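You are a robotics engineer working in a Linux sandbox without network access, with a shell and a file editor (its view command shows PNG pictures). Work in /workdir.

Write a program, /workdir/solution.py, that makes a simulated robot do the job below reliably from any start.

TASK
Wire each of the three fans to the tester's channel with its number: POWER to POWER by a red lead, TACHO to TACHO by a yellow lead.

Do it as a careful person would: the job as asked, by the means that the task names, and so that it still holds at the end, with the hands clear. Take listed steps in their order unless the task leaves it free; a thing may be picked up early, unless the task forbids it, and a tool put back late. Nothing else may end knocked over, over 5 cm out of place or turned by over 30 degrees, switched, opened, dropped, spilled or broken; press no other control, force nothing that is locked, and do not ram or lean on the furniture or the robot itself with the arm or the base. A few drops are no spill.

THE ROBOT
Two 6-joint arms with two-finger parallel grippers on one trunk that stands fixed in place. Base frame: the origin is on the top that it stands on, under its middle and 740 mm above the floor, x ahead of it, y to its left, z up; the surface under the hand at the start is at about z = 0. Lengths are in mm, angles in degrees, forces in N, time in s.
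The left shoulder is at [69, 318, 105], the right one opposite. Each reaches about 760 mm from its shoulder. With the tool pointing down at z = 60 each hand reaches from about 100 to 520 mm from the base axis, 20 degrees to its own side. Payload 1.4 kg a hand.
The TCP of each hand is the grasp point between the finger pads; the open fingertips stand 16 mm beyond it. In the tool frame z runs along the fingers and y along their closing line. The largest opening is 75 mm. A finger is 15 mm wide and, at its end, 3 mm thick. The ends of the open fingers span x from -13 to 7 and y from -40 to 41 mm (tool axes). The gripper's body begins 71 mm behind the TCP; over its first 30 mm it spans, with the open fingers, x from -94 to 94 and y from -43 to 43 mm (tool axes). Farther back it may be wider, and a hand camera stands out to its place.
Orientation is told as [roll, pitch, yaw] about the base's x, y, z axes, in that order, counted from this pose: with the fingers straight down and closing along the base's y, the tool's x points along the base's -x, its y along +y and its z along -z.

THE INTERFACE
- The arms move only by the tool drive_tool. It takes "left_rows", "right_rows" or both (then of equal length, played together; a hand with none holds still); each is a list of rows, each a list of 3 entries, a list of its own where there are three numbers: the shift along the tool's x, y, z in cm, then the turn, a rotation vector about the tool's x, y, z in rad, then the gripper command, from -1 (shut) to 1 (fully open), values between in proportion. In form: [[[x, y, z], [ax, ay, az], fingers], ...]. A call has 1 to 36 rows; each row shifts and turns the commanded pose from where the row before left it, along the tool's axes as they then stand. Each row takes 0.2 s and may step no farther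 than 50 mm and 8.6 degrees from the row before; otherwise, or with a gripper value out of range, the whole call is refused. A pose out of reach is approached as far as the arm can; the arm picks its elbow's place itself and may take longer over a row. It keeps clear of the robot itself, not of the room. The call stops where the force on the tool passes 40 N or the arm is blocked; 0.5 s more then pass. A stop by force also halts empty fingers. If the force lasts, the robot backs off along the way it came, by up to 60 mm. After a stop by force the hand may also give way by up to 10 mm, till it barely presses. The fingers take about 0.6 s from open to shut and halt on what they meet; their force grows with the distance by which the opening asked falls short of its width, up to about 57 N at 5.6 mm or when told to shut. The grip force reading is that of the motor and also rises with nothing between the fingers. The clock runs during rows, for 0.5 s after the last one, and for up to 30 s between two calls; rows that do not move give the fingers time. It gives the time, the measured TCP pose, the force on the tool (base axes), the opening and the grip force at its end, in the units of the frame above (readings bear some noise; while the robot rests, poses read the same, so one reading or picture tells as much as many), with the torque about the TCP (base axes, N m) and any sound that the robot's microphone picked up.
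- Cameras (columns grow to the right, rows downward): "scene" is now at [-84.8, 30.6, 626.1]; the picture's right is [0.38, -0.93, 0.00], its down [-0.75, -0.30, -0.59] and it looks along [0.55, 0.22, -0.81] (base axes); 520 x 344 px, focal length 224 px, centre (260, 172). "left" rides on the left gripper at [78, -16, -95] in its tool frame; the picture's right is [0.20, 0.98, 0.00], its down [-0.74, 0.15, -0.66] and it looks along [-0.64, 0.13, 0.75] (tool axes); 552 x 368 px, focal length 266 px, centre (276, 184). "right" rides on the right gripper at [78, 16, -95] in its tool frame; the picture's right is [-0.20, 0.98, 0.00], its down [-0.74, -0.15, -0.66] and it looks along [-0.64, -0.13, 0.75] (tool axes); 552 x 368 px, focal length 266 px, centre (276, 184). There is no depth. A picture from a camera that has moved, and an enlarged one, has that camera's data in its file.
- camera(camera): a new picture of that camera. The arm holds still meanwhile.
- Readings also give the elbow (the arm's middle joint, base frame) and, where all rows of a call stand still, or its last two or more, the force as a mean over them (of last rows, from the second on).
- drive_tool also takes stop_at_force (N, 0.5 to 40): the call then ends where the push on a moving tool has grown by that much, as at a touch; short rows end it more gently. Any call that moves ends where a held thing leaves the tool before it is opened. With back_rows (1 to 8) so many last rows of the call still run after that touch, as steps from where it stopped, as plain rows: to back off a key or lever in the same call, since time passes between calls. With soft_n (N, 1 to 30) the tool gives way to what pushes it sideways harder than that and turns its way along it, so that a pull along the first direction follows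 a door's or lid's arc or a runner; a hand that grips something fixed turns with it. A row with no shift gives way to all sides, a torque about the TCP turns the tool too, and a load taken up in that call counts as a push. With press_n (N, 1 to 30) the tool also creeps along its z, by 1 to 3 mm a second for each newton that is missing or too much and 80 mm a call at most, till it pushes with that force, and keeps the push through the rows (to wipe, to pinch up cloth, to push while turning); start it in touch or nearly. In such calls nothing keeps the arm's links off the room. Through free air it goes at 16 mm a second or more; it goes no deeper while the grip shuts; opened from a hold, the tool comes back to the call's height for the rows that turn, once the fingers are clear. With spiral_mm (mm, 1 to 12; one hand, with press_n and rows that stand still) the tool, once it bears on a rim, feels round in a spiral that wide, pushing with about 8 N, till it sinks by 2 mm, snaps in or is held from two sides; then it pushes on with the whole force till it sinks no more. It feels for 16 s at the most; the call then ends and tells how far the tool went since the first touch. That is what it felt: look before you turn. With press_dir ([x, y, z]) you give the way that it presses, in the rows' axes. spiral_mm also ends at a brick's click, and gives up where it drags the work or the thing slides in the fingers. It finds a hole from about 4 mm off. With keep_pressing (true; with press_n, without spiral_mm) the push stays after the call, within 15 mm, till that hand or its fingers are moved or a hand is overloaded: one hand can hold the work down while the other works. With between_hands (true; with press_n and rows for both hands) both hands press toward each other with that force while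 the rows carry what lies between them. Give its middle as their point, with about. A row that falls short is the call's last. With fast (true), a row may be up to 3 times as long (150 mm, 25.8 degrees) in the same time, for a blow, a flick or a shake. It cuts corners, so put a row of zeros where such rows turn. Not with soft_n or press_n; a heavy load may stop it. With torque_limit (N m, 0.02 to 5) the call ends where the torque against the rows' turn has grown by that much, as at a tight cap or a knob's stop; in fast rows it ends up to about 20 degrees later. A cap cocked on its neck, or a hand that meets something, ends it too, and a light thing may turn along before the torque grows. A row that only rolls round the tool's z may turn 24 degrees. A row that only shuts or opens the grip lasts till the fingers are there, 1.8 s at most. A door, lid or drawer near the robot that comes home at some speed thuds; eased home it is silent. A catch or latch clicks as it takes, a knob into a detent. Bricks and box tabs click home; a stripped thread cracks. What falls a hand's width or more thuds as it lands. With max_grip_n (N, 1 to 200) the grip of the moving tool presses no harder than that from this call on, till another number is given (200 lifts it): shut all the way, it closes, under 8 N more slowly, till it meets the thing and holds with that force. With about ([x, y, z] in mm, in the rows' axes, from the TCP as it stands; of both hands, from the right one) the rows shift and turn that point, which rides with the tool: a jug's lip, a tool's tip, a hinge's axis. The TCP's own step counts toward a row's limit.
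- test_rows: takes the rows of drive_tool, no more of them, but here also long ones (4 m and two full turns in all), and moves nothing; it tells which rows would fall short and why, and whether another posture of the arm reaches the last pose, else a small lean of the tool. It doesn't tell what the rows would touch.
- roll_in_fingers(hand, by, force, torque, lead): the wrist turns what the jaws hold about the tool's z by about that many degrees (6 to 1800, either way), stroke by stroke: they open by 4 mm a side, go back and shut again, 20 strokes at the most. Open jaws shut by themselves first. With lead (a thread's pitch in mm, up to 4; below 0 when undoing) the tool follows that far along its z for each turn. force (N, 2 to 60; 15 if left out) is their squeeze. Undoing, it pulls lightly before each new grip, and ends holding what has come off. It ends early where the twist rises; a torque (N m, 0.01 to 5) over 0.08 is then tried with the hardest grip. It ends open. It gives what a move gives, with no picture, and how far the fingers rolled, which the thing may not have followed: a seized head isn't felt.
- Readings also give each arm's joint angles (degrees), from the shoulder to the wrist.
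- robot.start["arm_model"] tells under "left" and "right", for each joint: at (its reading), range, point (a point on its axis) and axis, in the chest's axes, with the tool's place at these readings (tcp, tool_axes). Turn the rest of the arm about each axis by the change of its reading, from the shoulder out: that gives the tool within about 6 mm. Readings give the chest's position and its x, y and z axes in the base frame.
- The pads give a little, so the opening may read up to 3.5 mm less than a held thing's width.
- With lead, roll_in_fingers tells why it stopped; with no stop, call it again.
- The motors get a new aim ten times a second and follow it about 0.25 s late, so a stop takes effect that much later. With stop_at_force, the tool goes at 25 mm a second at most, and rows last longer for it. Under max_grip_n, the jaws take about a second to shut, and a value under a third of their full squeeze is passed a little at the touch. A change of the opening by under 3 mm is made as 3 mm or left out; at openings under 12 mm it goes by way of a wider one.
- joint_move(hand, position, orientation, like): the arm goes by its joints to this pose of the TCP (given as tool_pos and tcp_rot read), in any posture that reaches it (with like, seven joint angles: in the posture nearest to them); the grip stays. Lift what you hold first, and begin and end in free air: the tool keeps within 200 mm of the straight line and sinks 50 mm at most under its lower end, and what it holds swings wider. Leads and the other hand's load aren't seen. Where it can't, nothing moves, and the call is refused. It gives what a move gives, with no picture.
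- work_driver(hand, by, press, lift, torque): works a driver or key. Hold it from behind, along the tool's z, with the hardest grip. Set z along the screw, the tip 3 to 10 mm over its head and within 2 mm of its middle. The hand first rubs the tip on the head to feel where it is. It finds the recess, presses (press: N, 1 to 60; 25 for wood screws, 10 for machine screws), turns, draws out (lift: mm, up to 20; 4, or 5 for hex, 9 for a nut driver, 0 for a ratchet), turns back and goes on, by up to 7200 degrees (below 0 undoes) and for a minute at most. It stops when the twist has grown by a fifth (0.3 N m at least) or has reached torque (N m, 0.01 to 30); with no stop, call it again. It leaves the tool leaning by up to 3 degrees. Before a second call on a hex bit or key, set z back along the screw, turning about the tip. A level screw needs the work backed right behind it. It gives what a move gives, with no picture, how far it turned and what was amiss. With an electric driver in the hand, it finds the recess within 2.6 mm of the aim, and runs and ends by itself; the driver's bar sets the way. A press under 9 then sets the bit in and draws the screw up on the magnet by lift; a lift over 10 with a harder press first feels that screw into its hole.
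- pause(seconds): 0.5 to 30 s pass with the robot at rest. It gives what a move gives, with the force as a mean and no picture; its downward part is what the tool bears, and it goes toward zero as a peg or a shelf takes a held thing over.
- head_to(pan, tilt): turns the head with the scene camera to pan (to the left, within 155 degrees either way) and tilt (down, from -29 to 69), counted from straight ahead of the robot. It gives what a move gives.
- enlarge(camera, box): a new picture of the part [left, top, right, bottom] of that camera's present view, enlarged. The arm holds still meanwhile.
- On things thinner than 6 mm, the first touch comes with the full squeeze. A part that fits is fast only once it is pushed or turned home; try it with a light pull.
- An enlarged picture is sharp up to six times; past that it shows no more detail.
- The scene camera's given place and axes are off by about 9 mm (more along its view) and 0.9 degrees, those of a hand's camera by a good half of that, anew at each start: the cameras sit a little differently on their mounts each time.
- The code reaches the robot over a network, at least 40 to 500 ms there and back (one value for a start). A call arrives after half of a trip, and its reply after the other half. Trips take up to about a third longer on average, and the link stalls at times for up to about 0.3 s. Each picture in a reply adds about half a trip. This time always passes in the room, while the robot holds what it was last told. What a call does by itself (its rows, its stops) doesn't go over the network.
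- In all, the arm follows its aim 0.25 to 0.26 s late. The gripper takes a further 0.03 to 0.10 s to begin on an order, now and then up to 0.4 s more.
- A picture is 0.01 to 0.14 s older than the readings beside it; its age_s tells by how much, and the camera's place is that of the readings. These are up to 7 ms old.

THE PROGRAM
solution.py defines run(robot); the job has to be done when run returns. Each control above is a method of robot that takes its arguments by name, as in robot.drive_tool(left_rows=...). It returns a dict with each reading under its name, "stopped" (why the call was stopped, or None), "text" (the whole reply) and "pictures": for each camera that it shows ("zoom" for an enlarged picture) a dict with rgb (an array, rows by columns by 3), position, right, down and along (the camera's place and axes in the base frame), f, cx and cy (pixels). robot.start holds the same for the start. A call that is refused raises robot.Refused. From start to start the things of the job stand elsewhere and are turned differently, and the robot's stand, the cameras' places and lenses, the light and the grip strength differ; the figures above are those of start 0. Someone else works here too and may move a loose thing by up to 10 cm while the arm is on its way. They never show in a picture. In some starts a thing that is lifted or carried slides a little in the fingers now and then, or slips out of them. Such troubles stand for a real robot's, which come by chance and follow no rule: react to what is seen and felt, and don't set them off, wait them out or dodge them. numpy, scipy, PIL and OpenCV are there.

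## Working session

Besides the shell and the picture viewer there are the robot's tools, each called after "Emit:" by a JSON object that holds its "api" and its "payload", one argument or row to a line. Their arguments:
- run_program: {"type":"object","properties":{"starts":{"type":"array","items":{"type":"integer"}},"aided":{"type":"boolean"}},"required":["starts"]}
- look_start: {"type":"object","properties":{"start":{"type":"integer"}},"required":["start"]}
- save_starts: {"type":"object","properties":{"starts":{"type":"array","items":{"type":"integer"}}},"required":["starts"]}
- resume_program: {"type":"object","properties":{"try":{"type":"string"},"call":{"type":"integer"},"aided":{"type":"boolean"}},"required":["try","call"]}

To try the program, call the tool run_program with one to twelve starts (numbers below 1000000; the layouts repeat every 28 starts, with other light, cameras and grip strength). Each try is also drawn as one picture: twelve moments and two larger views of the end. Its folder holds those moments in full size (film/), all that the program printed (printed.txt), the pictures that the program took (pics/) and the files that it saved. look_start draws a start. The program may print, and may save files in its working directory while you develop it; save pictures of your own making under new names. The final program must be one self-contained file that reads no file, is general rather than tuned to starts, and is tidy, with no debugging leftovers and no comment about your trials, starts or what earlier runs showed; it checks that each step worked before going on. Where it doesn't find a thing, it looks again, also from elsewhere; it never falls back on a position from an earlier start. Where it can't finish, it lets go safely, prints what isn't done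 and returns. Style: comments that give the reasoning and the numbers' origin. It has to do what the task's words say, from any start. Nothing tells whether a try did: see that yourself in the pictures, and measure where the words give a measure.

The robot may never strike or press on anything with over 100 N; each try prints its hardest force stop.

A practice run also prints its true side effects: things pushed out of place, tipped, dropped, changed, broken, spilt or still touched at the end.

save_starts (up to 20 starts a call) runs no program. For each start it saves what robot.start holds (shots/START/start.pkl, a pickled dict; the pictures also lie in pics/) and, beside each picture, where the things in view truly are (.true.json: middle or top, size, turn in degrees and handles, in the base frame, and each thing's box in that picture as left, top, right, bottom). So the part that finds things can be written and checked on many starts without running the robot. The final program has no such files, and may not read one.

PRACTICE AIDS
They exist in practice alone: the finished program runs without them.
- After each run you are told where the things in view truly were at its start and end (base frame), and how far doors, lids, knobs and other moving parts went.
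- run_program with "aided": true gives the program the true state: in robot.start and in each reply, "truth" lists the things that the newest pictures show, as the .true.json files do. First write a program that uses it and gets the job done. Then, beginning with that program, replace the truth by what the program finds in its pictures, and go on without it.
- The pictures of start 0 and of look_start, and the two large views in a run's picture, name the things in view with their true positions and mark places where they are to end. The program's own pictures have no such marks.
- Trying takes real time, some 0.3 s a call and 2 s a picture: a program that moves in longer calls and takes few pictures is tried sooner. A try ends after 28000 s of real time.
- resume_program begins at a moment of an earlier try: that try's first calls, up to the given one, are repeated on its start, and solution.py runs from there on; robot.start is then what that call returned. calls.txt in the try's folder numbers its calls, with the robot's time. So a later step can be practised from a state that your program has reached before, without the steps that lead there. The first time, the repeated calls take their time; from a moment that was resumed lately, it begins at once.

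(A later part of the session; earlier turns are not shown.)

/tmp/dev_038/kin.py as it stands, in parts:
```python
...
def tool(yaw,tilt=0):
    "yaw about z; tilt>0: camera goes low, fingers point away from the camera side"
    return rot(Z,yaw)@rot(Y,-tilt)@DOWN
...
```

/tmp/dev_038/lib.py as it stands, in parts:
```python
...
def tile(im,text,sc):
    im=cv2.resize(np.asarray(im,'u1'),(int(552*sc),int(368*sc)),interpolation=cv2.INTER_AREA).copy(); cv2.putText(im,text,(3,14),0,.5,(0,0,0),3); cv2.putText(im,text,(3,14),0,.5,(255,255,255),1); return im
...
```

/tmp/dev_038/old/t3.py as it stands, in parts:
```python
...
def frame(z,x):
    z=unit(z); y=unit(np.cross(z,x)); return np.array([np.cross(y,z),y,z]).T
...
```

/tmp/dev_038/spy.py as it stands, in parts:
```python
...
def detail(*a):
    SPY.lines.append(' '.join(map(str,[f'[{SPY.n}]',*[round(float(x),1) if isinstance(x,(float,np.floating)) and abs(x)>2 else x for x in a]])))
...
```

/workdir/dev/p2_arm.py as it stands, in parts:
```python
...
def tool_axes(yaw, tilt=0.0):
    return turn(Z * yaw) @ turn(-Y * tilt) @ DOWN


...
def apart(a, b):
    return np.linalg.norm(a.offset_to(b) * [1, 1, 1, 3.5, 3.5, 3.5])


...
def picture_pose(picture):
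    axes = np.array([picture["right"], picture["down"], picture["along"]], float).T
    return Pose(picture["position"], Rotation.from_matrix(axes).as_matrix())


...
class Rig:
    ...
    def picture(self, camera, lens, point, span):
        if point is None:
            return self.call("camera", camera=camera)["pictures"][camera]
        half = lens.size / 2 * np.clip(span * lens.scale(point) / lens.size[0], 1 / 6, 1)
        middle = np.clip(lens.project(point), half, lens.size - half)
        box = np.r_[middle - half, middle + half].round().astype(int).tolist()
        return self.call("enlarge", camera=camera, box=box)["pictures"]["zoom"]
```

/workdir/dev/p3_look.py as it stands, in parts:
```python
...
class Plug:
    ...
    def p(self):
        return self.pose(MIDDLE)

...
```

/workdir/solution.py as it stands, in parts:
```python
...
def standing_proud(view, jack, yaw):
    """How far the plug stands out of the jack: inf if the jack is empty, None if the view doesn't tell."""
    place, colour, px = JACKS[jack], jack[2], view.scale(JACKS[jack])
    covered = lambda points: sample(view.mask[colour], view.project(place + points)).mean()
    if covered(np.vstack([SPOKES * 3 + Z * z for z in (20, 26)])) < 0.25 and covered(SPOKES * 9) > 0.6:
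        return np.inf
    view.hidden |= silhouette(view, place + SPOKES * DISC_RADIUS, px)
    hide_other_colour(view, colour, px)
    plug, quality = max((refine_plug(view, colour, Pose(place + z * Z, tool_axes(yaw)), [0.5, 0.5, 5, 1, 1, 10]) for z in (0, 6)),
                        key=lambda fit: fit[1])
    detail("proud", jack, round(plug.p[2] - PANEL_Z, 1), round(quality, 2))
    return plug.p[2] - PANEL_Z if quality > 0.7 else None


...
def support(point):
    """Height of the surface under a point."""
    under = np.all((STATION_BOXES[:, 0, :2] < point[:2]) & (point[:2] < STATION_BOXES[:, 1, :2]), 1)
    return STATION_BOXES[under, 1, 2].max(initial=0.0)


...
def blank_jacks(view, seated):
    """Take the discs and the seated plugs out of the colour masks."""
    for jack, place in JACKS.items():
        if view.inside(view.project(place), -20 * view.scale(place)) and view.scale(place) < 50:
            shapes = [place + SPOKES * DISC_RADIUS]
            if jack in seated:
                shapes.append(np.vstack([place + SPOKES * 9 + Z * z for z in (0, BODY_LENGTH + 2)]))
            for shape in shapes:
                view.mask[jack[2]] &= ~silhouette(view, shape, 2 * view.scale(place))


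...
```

```bash
cd /workdir/dev; rm -rf /tmp/dev_pre; cp -r /workdir/dev /tmp/dev_pre
cat > p0_head.py <<'EOF'
"""Wires three fans to a run-in tester: POWER to POWER by a red lead, TACHO to TACHO by a yellow one.

Lead by lead, from the middle channel outward, so that no wired cord lies across a later jack:
  1. Find the lead with the hand's camera, and pick one plug up by the rear of its body.
  2. Lift the whole lead, so that its other end comes down on open mat.
  3. A plug picked off the mat lies across the fingers: swing it in line with them against the tester's wall.
  4. Push it into the fan's jack till it snaps. Then the same with the other end and the tester's jack.
At the end the plugs are inspected from the side, and one that stands proud is pulled and plugged anew.

The arms' readings are millimetres and degrees off, while a pin has to meet its hole within a millimetre or two.
So all fine moves are steered by the hand's camera: it gets its own place from the coloured discs round the jacks,
and the place of the held plug from that plug's outline.

Lengths are in mm, angles in degrees, forces in N. Planners compare their options by costs, whose weights only rank
them: about one point for a millimetre of missing clearance or a degree of missing joint travel, more where it is scarce.
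"""
import collections
import contextlib
import functools
import itertools
import re

import cv2
import numpy as np
from scipy.spatial.transform import Rotation

X, Y, Z = np.eye(3)


# ---------------------------------------------------------------------------------------------------------------------
# The equipment (dimensions measured in pictures of it)
# ---------------------------------------------------------------------------------------------------------------------

# The tester and the fans' stand are screwed down as one "station". Its frame, in which all is planned: the origin is on
# the mat under the middle of the tester's jacks, x points to the fans, y to the left. Both rows are numbered 1 to 3
# from the left, with POWER left of TACHO; each jack faces up, in a disc of its lead's colour.
PANEL_Z, PLATE_Z = 45.0, 5.0
DISC_RADIUS = 12.55
JACKS = {(row, channel, colour): np.array([x, (2 - channel) * pitch + offset, PANEL_Z])
         for row, x, pitch in (("tester", 0.0, 100.0), ("fan", 140.0, 135.0))
         for channel in (1, 2, 3)
         for colour, offset in (("red", 26.0), ("yellow", -26.0))}
# Boxes, by two corners: the tester, the stand's plate, the row of fans, and the three blocks with the fans' jacks.
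STATION_BOXES = np.array([[[-43, -155, 0], [27, 155, PANEL_Z]], [[97, -206, 0], [282, 206, PLATE_Z]],
                          [[222, -200, 0], [282, 200, 140]]]
                         + [[[103, y - 50, 0], [164, y + 50, PANEL_Z]] for y in (-135, 0, 135)], float)
# The back of the bench and its far right corner, where bins and other things stand: kept clear of, and not searched.
BENCH_BOXES = np.array([[[545, -900, 0], [700, 900, 300]], [[345, -700, 0], [545, -345, 80]]], float)

# A plug is a rounded square body with a pin in front and a black, tapered strain relief behind. Its frame has the
# origin where the pin leaves the body, and z along the pin.
BODY_LENGTH, BODY_WIDTH, BODY_ROUNDING = 28.0, 14.0, 3.1
MIDDLE = -Z * BODY_LENGTH / 2
RELIEF_LENGTH, RELIEF_RADII = 10.0, (4.4, 2.6)
CORD_RADIUS = 2.2
PIN = {"red": 10.0, "yellow": 14.0}

# In the tool frame. The fingers taper to a point, which lies a little to the camera's side of the tool's axis.
FINGERTIP = np.array([4.0, 0.0, 15.5])


def name_of(jack):
    row, channel, colour = jack
    return f"{'POWER' if colour == 'red' else 'TACHO'} of {'fan' if row == 'fan' else 'channel'} {channel}"


# ---------------------------------------------------------------------------------------------------------------------
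# Geometry
# ---------------------------------------------------------------------------------------------------------------------

def unit(v):
    v = np.asarray(v, float)
    return v / np.linalg.norm(v, axis=-1, keepdims=True)


def turn(vector):
    """The matrix of a rotation vector."""
    return cv2.Rodrigues(np.radians(np.asarray(vector, float)))[0]


def turn_of(matrix):
    return np.degrees(Rotation.from_matrix(matrix).as_rotvec())


def heading(v):
    return float(np.degrees(np.arctan2(v[1], v[0])))


def wrap(angle):
    return (angle + 180) % 360 - 180


class Pose:
    """A place p with axes R. Called with points of its own frame, it gives them in the outer one."""

    def __init__(self, p, R):
        self.p, self.R = np.array(p, float), R

    def __matmul__(self, other):
        return Pose(self.p + self.R @ other.p, self.R @ other.R)

    def __call__(self, points):
        return np.asarray(points, float) @ self.R.T + self.p

    def inverse(self):
        return Pose(-self.R.T @ self.p, self.R.T)

    def shifted(self, shift):
        return Pose(self.p + shift, self.R)

    def nudged(self, d):
        """Shifted by d[:3] and turned by d[3:], both in the outer frame; offset_to gives such a d."""
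        return Pose(self.p + d[:3], turn(d[3:]) @ self.R)

    def offset_to(self, other):
        return np.r_[other.p - self.p, turn_of(other.R @ self.R.T)]
EOF
cat > p1_vision.py <<'EOF'


# ---------------------------------------------------------------------------------------------------------------------
# Pictures
# ---------------------------------------------------------------------------------------------------------------------

class View:
    """A picture with its camera's pose, and its colours sorted."""

    def __init__(self, picture, pose):
        self.rgb = picture["rgb"].astype(np.float32)
        self.f = picture["f"]
        self.centre = np.array([picture["cx"], picture["cy"]]) - 0.5  # counted from the middle of the first pixel
        self.size = np.array(self.rgb.shape[1::-1])
        self.pose = pose
        r, g, b = cv2.split(cv2.GaussianBlur(self.rgb, (0, 0), 0.7))
        # Each tint is zero for any grey, and about zero or less for the other two colours. Its threshold grows with the
        # brightness, so that light and shade don't matter; the constant part is a floor above the cameras' grain.
        self.tint = {"red": r - 1.4 * g + 0.4 * b,
                     "yellow": 0.25 * r + 0.75 * g - b - 0.6 * np.maximum(g - r, 0),
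                     "green": g - 0.7 * r - 0.3 * b}
        self.mask = {"red": (self.tint["red"] > 0.22 * r + 5) & (g - b < 0.35 * (r - g)),
                     "yellow": (self.tint["yellow"] > 0.3 * g + 6) & (r > 0.92 * g) & (r < 1.6 * g),
                     "green": self.tint["green"] > 0.12 * g + 2}
        self.light = (r + g + b) / 3
        # The green mat is the yardstick for the exposure: a relief or a finger is under half as bright.
        self.mat_light = np.median(self.light[self.mask["green"]]) if self.mask["green"].mean() > 0.02 else 80.0
        self.mask["dark"] = np.clip(2.2 - 2.6 * self.light / self.mat_light, 0, 1) * ~self.mask["green"]
        self.hidden = np.zeros(self.light.shape, bool)  # where an edge may be that of something in front

    def project(self, points, pose=None):
        pose = pose or self.pose
        q = (np.asarray(points, float) - pose.p) @ pose.R
        return self.centre + self.f * q[..., :2] / np.maximum(q[..., 2:], 1.0)

    def rays(self, uv, pose=None):
        uv = np.asarray(uv, float)
        d = np.concatenate([(uv - self.centre) / self.f, np.ones(uv.shape[:-1] + (1,))], -1)
        return d @ (pose or self.pose).R.T

    def on_plane(self, uv, z, pose=None):
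        pose = pose or self.pose
        d = self.rays(uv, pose)
        return pose.p + d * ((z - pose.p[2]) / np.minimum(d[..., 2:], -1e-3))

    def inside(self, uv, margin=0):
        return np.all((uv >= margin) & (uv <= self.size - 1 - margin), -1)

    def scale(self, point):
        """Pixels to a millimetre at that point."""
        return self.f / max((np.asarray(point) - self.pose.p) @ self.pose.R[:, 2], 1.0)


def picture_pose(picture):
    axes = np.array([picture["right"], picture["down"], picture["along"]], float).T
    return Pose(picture["position"], Rotation.from_matrix(axes).as_matrix())


def sample(image, uv):
    uv = np.asarray(uv, np.float32)
    grid = uv.reshape(-1, uv.shape[-2], 2) if uv.ndim > 1 else uv.reshape(1, 1, 2)
    out = cv2.remap(image.astype(np.float32), grid, None, cv2.INTER_LINEAR)
    return out.reshape(uv.shape[:-1] + image.shape[2:])


def silhouette(view, points, margin):
    """The mask of the points' convex hull, grown by so many pixels."""
    mask = np.zeros(view.light.shape, np.uint8)
    cv2.fillConvexPoly(mask, cv2.convexHull(view.project(points).round().astype(np.int32)), 1)
    return cv2.distanceTransform(1 - mask, cv2.DIST_L2, 3) <= margin


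def falling_edges(image, inner, outer):
    """Where the image drops most steeply on each line from inner to outer, and whether that is a real edge.

    The centre of the drop's upper half gives the place to a fraction of a pixel, however sharp the camera is.
    """
    steps = np.linspace(0, 1, 41)
    profile = sample(image, inner[:, None] + (outer - inner)[:, None] * steps[:, None])
    drop = np.maximum(profile[:, :-2] - profile[:, 2:], 0)
    peak = np.argmax(drop, 1)
    rows, index = np.arange(len(peak)), np.arange(drop.shape[1])
    weight = np.maximum(drop - 0.5 * drop[rows, peak][:, None], 0)
    gaps = np.cumsum(weight == 0, 1)
    weight = weight * (gaps == gaps[rows, peak][:, None])
    at = ((weight * index).sum(1) / (weight.sum(1) + 1e-9) + 1) / 40
    return inner + (outer - inner) * at[:, None], (drop[rows, peak] > 0) & (at > 0.08) & (at < 0.92)


def improve(misfit, d, sigma, noise, tolerance):
    """One Gauss-Newton step for the parameters d, expected within sigma of zero. Misfits past tolerance count less."""
    r = misfit(d)
    jacobian = np.array([misfit(d + 0.01 * e) - r for e in np.eye(len(d))]).T / 0.01
    weighted = jacobian.T / (noise ** 2 * (1 + (r / tolerance) ** 2))
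    return d - np.linalg.solve(weighted @ jacobian + np.diag(sigma ** -2.0), weighted @ r + d / sigma ** 2)


# ---------------------------------------------------------------------------------------------------------------------
# Finding the station, and a camera's place, by the jacks' discs
# ---------------------------------------------------------------------------------------------------------------------

SPOKES = np.array([turn(Z * a)[:, 0] for a in np.arange(0, 360, 7.5)])
ENOUGH_RIM = 60  # a disc gives 48 rim points at most, and it takes two discs to tell the camera's turn


def plane_grid(low, high, z, step):
    xs, ys = np.arange(low[0], high[0], step), np.arange(low[1], high[1], step)
    return np.stack(np.broadcast_arrays(xs[:, None], ys[None], z), -1)


def disc_scores(view, grid, step):
    """For each colour, how much each grid point looks like a disc (0 to 1): colour within, no colour or mat around."""
    uv = view.project(grid)
    n = int(20 / step)
    radius = np.hypot(*np.mgrid[-n:n + 1, -n:n + 1]) * step
    disc, ring = radius < DISC_RADIUS - 1, (radius > DISC_RADIUS + 2) & (radius < DISC_RADIUS + 7)

    def mean(colour, shape):
        return cv2.filter2D(sample(view.mask[colour], uv), -1, (shape / shape.sum()).astype(np.float32))

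    mat = mean("green", ring)
    return {colour: np.maximum(mean(colour, disc) - mean(colour, ring) - mat, 0) for colour in PIN}


def find_station(view):
    """Slide and turn the pattern of the twelve discs over all that the arms reach. Returns the best score and pose."""
    step, low = 3.0, np.array([-100.0, -750.0])
    scores = disc_scores(view, plane_grid(low, (800, 750), PANEL_Z, step), step)
    best = (0.0, None)
    for yaw in np.arange(-90, 90.1, 1.5):
        axes = turn(Z * yaw)
        total = sum(np.roll(scores[colour], -np.round((axes @ jack)[:2] / step).astype(int), (0, 1))
                    for (_, _, colour), jack in JACKS.items())
        if total.max() > best[0]:
            origin = low + step * np.array(np.unravel_index(total.argmax(), total.shape))
            best = (total.max(), Pose(np.r_[origin, 0], axes))
    return best


def disc_middles(view, search):
    """Pairs of a jack and the pixel where its disc is, if that is within search mm of where it is expected."""
    step, n = 2.0, int(search / 2)
    grid = plane_grid((-80, -240), (220, 240), PANEL_Z, step)
    scores = disc_scores(view, grid, step)
    pairs = []
    for (_, _, colour), jack in JACKS.items():
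        i, j = np.round((jack - grid[0, 0])[:2] / step).astype(int)
        window = np.s_[i - n:i + n + 1, j - n:j + n + 1]
        score = scores[colour][window]
        if score.max() > 0.55:
            pairs.append((jack, view.project(grid[window][score > 0.95 * score.max()].mean(0))))
    return pairs


def disc_edges(view, reach):
    """Points on the discs' rims, sought within reach mm of where they are expected, and the jack of each."""
    edges, centres = [np.zeros((0, 2))], [np.zeros((0, 3))]
    for (_, _, colour), jack in JACKS.items():
        pixel = 1 / view.scale(jack)
        if not view.inside(view.project(jack), -DISC_RADIUS / pixel) or pixel > 4 or pixel < 0.02:
            continue
        span = min(reach + 3 * pixel, 8.0)
        inner, outer = (view.project(jack + SPOKES * (DISC_RADIUS + d)) for d in (-span, span))
        uv, found = falling_edges(view.tint[colour], inner, outer)
        # A true rim has the colour inside and the white panel outside; a plug, cord or finger in front doesn't.
        skip = unit(outer - inner) * (2.5 + 0.3 / pixel)
        within, beyond = (sample(view.tint[colour], uv + s) for s in (-skip, skip))
        bright_in, bright_out = (sample(view.light, uv + s) for s in (-skip, skip))
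        found &= view.inside(uv + skip) & view.inside(uv - skip) & (within > 0.15 * bright_in + 5)
        found &= (np.abs(beyond) < 0.35 * within) & (bright_out > 0.95 * bright_in)
        if found.sum() >= 10:
            edges.append(uv[found])
            centres.append(np.tile(jack, (found.sum(), 1)))
    return np.vstack(edges), np.vstack(centres)


def locate_camera(view, search):
    """Correct view.pose by the discs: roughly by their middles, then by their rims. Returns how many rim points fit."""
    guess, sigma = view.pose, np.array([8.0] * 3 + [2.0] * 3)  # about what the arm's readings are off by
    beginnings = [np.zeros(6)]
    pairs = disc_middles(view, search)
    if pairs:
        jacks, middles = (np.array(a) for a in zip(*pairs))
        d = np.zeros(6)
        for tolerance in (30, 10, 5, 3, 3):
            d = improve(lambda d: (view.on_plane(middles, PANEL_Z, guess.nudged(d)) - jacks)[:, :2].ravel(),
                        d, sigma, 2.0, tolerance)
        beginnings.append(d)
    best = (0, guess)
    for d in beginnings:
        for reach in (6.0, 4.0, 2.0, 1.0):
            view.pose = guess.nudged(d)
            uv, centres = disc_edges(view, reach)
            if len(uv) == 0:
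                break
            pixel = np.linalg.norm(centres - view.pose.p, axis=1) / view.f

            def misfit(d):
                # The white around a disc bleeds in by about 0.4 pixels; that is also a rim point's scatter.
                radius = np.linalg.norm(view.on_plane(uv, PANEL_Z, guess.nudged(d)) - centres, axis=1)
                return (radius - DISC_RADIUS + 0.4 * pixel) / (0.05 + 0.4 * pixel)

            for tolerance in (8, 4, 2, 1.5):
                d = improve(misfit, d, sigma, 3.0, tolerance * reach)
        else:
            best = max(best, (int((np.abs(misfit(d)) < 2.5).sum()), guess.nudged(d)), key=lambda c: c[0])
    view.pose = best[1]
    return best[0]


def mount_error(view, opening):
    """The shift of the camera on its mount that puts both fingertips where they are seen; None if they aren't clear.

    view.pose is in the tool frame.
    """
    px = view.scale(FINGERTIP)
    colour = cv2.GaussianBlur(view.rgb, (0, 0), 0.3 * px)
    grey = np.ptp(colour, axis=2) < 0.25 * colour.max(2) + 5
    dark = view.light < 0.5 * view.mat_light + 45
    kernel = cv2.getStructuringElement(cv2.MORPH_ELLIPSE, (int(1.6 * px) | 1,) * 2)  # half a fingertip's thickness
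    _, labels = cv2.connectedComponents(cv2.morphologyEx((grey & dark).astype(np.uint8), cv2.MORPH_OPEN, kernel))
    tips = FINGERTIP + np.outer([-1, 1], Y) * (opening / 2 + 1.5)
    seen = []
    for tip in tips:
        # The finger is the dark patch that its shank lies in; its tip is that patch's farthest millimetre.
        expected, shank = view.project(tip), view.project(tip + np.outer(np.linspace(25, 55, 10), [-0.2, 0, -1]))
        columns, rows = np.clip(shank, 0, view.size - 1).astype(int).T
        label = np.bincount(labels[rows, columns], minlength=2)[1:].argmax() + 1
        points = np.argwhere(labels == label)[:, ::-1]
        points = points[np.linalg.norm(points - expected, axis=1) < 25 * px]
        if len(points) == 0:
            return None
        ahead = points @ unit(expected - shank[-1])
        seen.append(points[ahead > ahead.max() - 1.0 * px].mean(0))

    def misfit(d):
        return (view.project(tips - d) - seen).ravel() / px

    d = np.zeros(3)
    for _ in range(4):
        d = improve(misfit, d, np.full(3, 10.0), 0.3, 100)
    # A hand's camera is off by some 5 mm; near three times that is a wrong patch.
    return d if np.abs(misfit(d)).max() < 1.0 and np.abs(d).max() < 14 else None


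# ---------------------------------------------------------------------------------------------------------------------
# Finding plugs: spotted by a pattern of colours, then measured by fitting the body's shape to their outline.
# A fit's quality is the share of the outline that lies on the model: near 1 in a clear view, under half if it is wrong.
# ---------------------------------------------------------------------------------------------------------------------

def plug_shapes():
    """Points whose convex hulls are the body and the relief."""
    ball = unit(np.array([p for p in np.mgrid[-4:5, -4:5, -4:5].reshape(3, -1).T if np.abs(p).max() == 4]) + 1e-6)
    half = np.array([BODY_WIDTH, BODY_WIDTH, BODY_LENGTH]) / 2
    body = np.vstack([sign * (half - BODY_ROUNDING + BODY_ROUNDING * ball[(ball >= 0).all(1)])
                      for sign in np.mgrid[-1:2:2, -1:2:2, -1:2:2].reshape(3, -1).T]) - Z * half[2]
    relief = np.vstack([SPOKES * radius - Z * (BODY_LENGTH + depth)
                        for radius, depth in zip(RELIEF_RADII, (0, RELIEF_LENGTH))])
    return body, relief


def patch(along, across):
    """Points in a plug's middle plane."""
    return np.array([[0, b, a] for a in along for b in across], float)


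BODY_SHAPE, RELIEF_SHAPE = plug_shapes()
# Mask (None: the plug's own colour), weight and place. A clearly seen plug scores up to 1.6, a mere patch of colour 1.
PLUG_PATTERN = ((None, 1.0, patch((-25, -20, -14, -8, -3), (-4, 0, 4))),  # the body
                (None, -0.4, patch((-33.5, -35), (-1, 1))),  # no colour on the relief,
                ("dark", 0.4, patch((-32, -34, -36), (-2, 0, 2))),  # which is black
                (None, 0.2, patch((-41, -43, -45), (0,))),  # the cord
                (None, -0.4, patch((7, 10, 13), (-3, 0, 3))),  # no colour on the pin,
                (None, -0.6, patch((-22, -14, -6), (-15, 15))))  # nor beside the body


def lying(middle, direction, slope=0.0, roll=0.0):
    """The pose of a plug whose pin points in that direction, sloping down by so much."""
    axes = turn(Z * direction) @ turn(Y * slope) @ np.array([Z, -Y, X]).T @ turn(Z * roll)
    return Pose(middle - axes @ MIDDLE, axes)


def pitch_of(hold):
    """The angle of a held plug in the fingers: 0 if the pin points along them, 90 if to the camera's side."""
    return np.degrees(np.arctan2(hold.R[0, 2], hold.R[2, 2]))


def support(point):
    """Height of the surface under a point."""
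    under = np.all((STATION_BOXES[:, 0, :2] < point[:2]) & (point[:2] < STATION_BOXES[:, 1, :2]), 1)
    return STATION_BOXES[under, 1, 2].max(initial=0.0)


def blank_jacks(view, seated):
    """Take the discs and the seated plugs out of the colour masks."""
    for jack, place in JACKS.items():
        if view.inside(view.project(place), -20 * view.scale(place)) and view.scale(place) < 50:
            shapes = [place + SPOKES * DISC_RADIUS]
            if jack in seated:
                shapes.append(np.vstack([place + SPOKES * 9 + Z * z for z in (0, BODY_LENGTH + 2)]))
            for shape in shapes:
                view.mask[jack[2]] &= ~silhouette(view, shape, 2 * view.scale(place))


def hide_fingers(view, tool, opening, margin):
    corners = np.array([[4, 0, 15.5], [4, 3.5, 15.5], [7, 0, 0], [7, 0, -40], [7, 13.5, -40], [-11, 3.5, 9],
                        [-40, 13.5, -40]])  # of one finger, from its pad's plane
    for side in (-1, 1):
        finger = tool((corners + Y * opening / 2) * [1, side, 1])
        view.hidden |= silhouette(view, finger, margin * view.scale(tool(FINGERTIP)))


def hide_other_colour(view, colour, px):
    """A cord of the other colour may cross in front of the plug."""
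    other = view.mask["red" if colour == "yellow" else "yellow"].astype(np.uint8)
    kernel = np.ones((int(1.5 * px) | 1,) * 2, np.uint8)
    view.hidden |= cv2.dilate(cv2.erode(other, kernel), kernel, iterations=2) > 0


def likeness(view, colour, plug, shifts=np.zeros((1, 3))):
    return sum(weight * sample(view.mask[name or colour], view.project(shifts[:, None] + plug(points))).mean(1)
               for name, weight, points in PLUG_PATTERN)


def spot_plugs(view, colour, height):
    """Scores and rough poses of what looks like plugs, taken to be at that height."""
    depth = cv2.distanceTransform(view.mask[colour].astype(np.uint8), cv2.DIST_L2, 3)
    uv = np.argwhere(depth > 1.2)[:, ::-1]
    uv = uv[unit(view.rays(uv))[:, 2] < -0.3]
    centres = view.on_plane(uv, height)
    # Only where the colour is thicker than a cord, and thinner than a bin.
    thickness = depth[uv[:, 1], uv[:, 0]] * ((centres - view.pose.p) @ view.pose.R[:, 2]) / view.f
    centres = centres[(thickness > 4) & (thickness < 16)]
    centres = centres[np.unique(np.round(centres / 1.5), axis=0, return_index=True)[1]][:20000]
    if len(centres) == 0:
        return []
    # A plug lies flat, or on its pin with the rear held up by the cord.
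    attitudes = [(direction, slope) for slope in (0, 40) for direction in range(0, 360, 10)]
    scores = np.zeros((len(centres), len(attitudes)))
    for k, (direction, slope) in enumerate(attitudes):
        scores[:, k] = likeness(view, colour, lying(0 * Z, direction, slope), centres) - slope / 200
    found = []
    while scores.max() > 0.85:
        i, k = np.unravel_index(scores.argmax(), scores.shape)
        plug = lying(centres[i], *attitudes[k])
        found.append((float(scores[i, k]), plug))
        taken = silhouette(view, plug(BODY_SHAPE), 3.5 * view.scale(centres[i]))
        scores[sample(taken, view.project(centres)) > 0.5] = 0
    return found


def outline(view, colour, region):
    """Up to 160 exact points on the region's edge, where the colour really ends and nothing hides it."""
    contour = max(cv2.findContours(region.astype(np.uint8), cv2.RETR_EXTERNAL, cv2.CHAIN_APPROX_NONE)[0], key=len)
    points = contour[:, 0].astype(float)
    n = int(np.clip(len(points) / 80, 2, 5))
    tangent = np.roll(points, -n, 0) - np.roll(points, n, 0) + 1e-6
    across = unit(tangent[:, ::-1] * [-1, 1]) * (n + 1)
    uv, found = falling_edges(view.tint[colour], points - across, points + across)
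    inner, outer = (sample(view.tint[colour], uv + sign * across) for sign in (-1, 1))
    uv = uv[found & view.inside(uv, 2) & (outer < 0.6 * inner) & (sample(view.hidden, uv) < 0.5)]
    return uv[::len(uv) // 160 + 1]


def nearest_on_silhouette(view, plug, shape, uv):
    """For each pixel: how far outside the shape it is, the shape's nearest point and the outline's normal there."""
    corners = view.project(plug(shape))
    first = cv2.convexHull(corners.astype(np.float32), returnPoints=False)[:, 0]
    second = np.roll(first, -1)
    edges = corners[second] - corners[first] + 1e-9
    normals = unit(edges[:, ::-1] * [1, -1])
    distances = uv @ normals.T - (corners[first] * normals).sum(1)
    k = distances.argmax(1)
    share = np.clip(((uv - corners[first[k]]) * edges[k]).sum(1) / (edges[k] ** 2).sum(1), 0, 1)[:, None]
    return distances.max(1), shape[first[k]] * (1 - share) + shape[second[k]] * share, normals[k]


def fit_plug(view, uv, guess, sigma, d):
    """Improve the offset d from the guess till the model's outline lies on these pixels. Returns d and the quality."""
    scale = view.scale(guess.p)
    noise = 0.3 + 0.03 * scale  # pixels: the edge's own scatter, and the model's error
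    for tolerance in np.geomspace(5, 0.1, 14) * scale:
        plug = guess.nudged(d)
        body, relief = (nearest_on_silhouette(view, plug, shape, uv) for shape in (BODY_SHAPE, RELIEF_SHAPE))
        # Seen from behind, the relief cuts a notch out of the colour; its depth is the best clue to the plug's pitch.
        notch = (plug.inverse()(view.pose.p)[2] < -BODY_LENGTH) & (-relief[0] > body[0])
        points, normals = (np.where(notch[:, None], relief[k], body[k]) for k in (1, 2))

        def misfit(d):
            return ((uv - view.project(guess.nudged(d)(points))) * normals).sum(1)

        d = improve(misfit, d, np.asarray(sigma, float), 3 * noise, max(tolerance, 1.5 * noise))
    return d, float(np.mean(np.abs(misfit(d)) < 2.5 * noise))


def refine_plug(view, colour, guess, sigma):
    """The pose and quality of the plug near a guess that may be off by sigma (three shifts, three turns)."""
    px = view.scale(guess.p)

    def disc(mm):
        return cv2.getStructuringElement(cv2.MORPH_ELLIPSE, (int(mm * px) | 1,) * 2)

    # Wipe out the cords, which are under 6 mm thick, and give the body its corners back.
    solid = cv2.morphologyEx(view.mask[colour].astype(np.uint8), cv2.MORPH_OPEN, disc(6))
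    solid = cv2.dilate(solid, disc(4)) & view.mask[colour]
    d, quality = np.zeros(6), 0.0
    for margin in (7, 2):
        region = solid & silhouette(view, guess.nudged(d)(BODY_SHAPE), margin * px)
        if region.sum() < 0.3 * BODY_LENGTH * BODY_WIDTH * px ** 2:
            return guess, 0.0
        uv = outline(view, colour, region)
        if guess.inverse()(view.pose.p)[2] > 0 and len(uv):  # seen from the front, the pin covers part of the body
            pin = np.vstack([SPOKES * 3.5, SPOKES * 3.5 + Z * PIN[colour]])
            uv = uv[sample(silhouette(view, guess.nudged(d)(pin), 0), uv) < 0.5]
        if len(uv) < 20:
            return guess, 0.0
        d, quality = fit_plug(view, uv, guess, sigma, d)
    return guess.nudged(d), quality


def fit_flat(view, colour, guess):
    """Fit a plug that lies flat on the first surface that the line of sight meets."""
    uv = view.project(guess(MIDDLE))
    for level in (PANEL_Z, PLATE_Z, 0.0):
        middle = view.on_plane(uv, level + BODY_WIDTH / 2)
        if support(middle) >= level:
            break
    return refine_plug(view, colour, lying(middle, heading(guess.R[:, 2])), [8, 8, 3, 2, 2, 15])


def fit_any_way(view, colour, guess):
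    """Also allow for a plug that its cord tips or rolls. A freer fit always looks better, so it has a handicap."""
    flat = fit_flat(view, colour, guess)
    if flat[1] > 0.85:
        return flat
    fits = [refine_plug(view, colour, lying(guess(MIDDLE), heading(guess.R[:, 2]), slope, roll), [15] * 3 + [20] * 3)
            for slope in (-20, 10, 45) for roll in (0, 30, 60)]
    fits = [(pose, quality - 0.08) for pose, quality in fits if pose(MIDDLE)[2] > support(pose(MIDDLE))]
    return max([flat] + fits, key=lambda fit: fit[1])


def right_way_round(view, colour, plug):
    """The body looks the same from both ends; relief and cord tell them apart. Returns the pose and its likeness."""
    options = []
    for axis in (plug.R[:, 2], -plug.R[:, 2]):
        across = unit(np.cross(axis, view.pose.p - plug.p))
        facing = Pose(plug(MIDDLE) + axis * BODY_LENGTH / 2, np.array([np.cross(across, axis), across, axis]).T)
        options.append(float(likeness(view, colour, facing)[0]))
    return (plug if options[0] >= options[1] else plug @ Pose(2 * MIDDLE, turn(X * 180))), max(options)


def held_plug(view, colour, guess, pitch_sigma):
    """Fit the plug in the fingers; view.pose is in the tool frame.

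    The pads centre and square the plug, so it can only slide and pitch between them. A fit off their middle is wrong.
    """
    centred = Pose(guess.p * [1, 0, 1], turn(Y * pitch_of(guess)))
    hold, quality = refine_plug(view, colour, centred, [6, 0.25, 6, 0.5, pitch_sigma, 0.5])
    return hold, quality * (abs(hold.p[1]) < 0.9)


def standing_proud(view, jack, yaw):
    """How far the plug stands out of the jack: inf if the jack is empty, None if the view doesn't tell."""
    place, colour, px = JACKS[jack], jack[2], view.scale(JACKS[jack])

    def covered(points):
        return sample(view.mask[colour], view.project(place + points)).mean()

    if covered(np.vstack([SPOKES * 3 + Z * z for z in (20, 26)])) < 0.25 and covered(SPOKES * 9) > 0.6:
        return np.inf  # the disc is in plain view, with no body above it
    view.hidden |= silhouette(view, place + SPOKES * DISC_RADIUS, px)
    hide_other_colour(view, colour, px)
    fits = [refine_plug(view, colour, Pose(place + z * Z, tool_axes(yaw)), [0.5, 0.5, 5, 1, 1, 10]) for z in (0, 6)]
    plug, quality = max(fits, key=lambda fit: fit[1])
    detail("proud", jack, round(plug.p[2] - PANEL_Z, 1), round(quality, 2))
    return plug.p[2] - PANEL_Z if quality > 0.7 else None
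EOF
```

```text
(no output)
```

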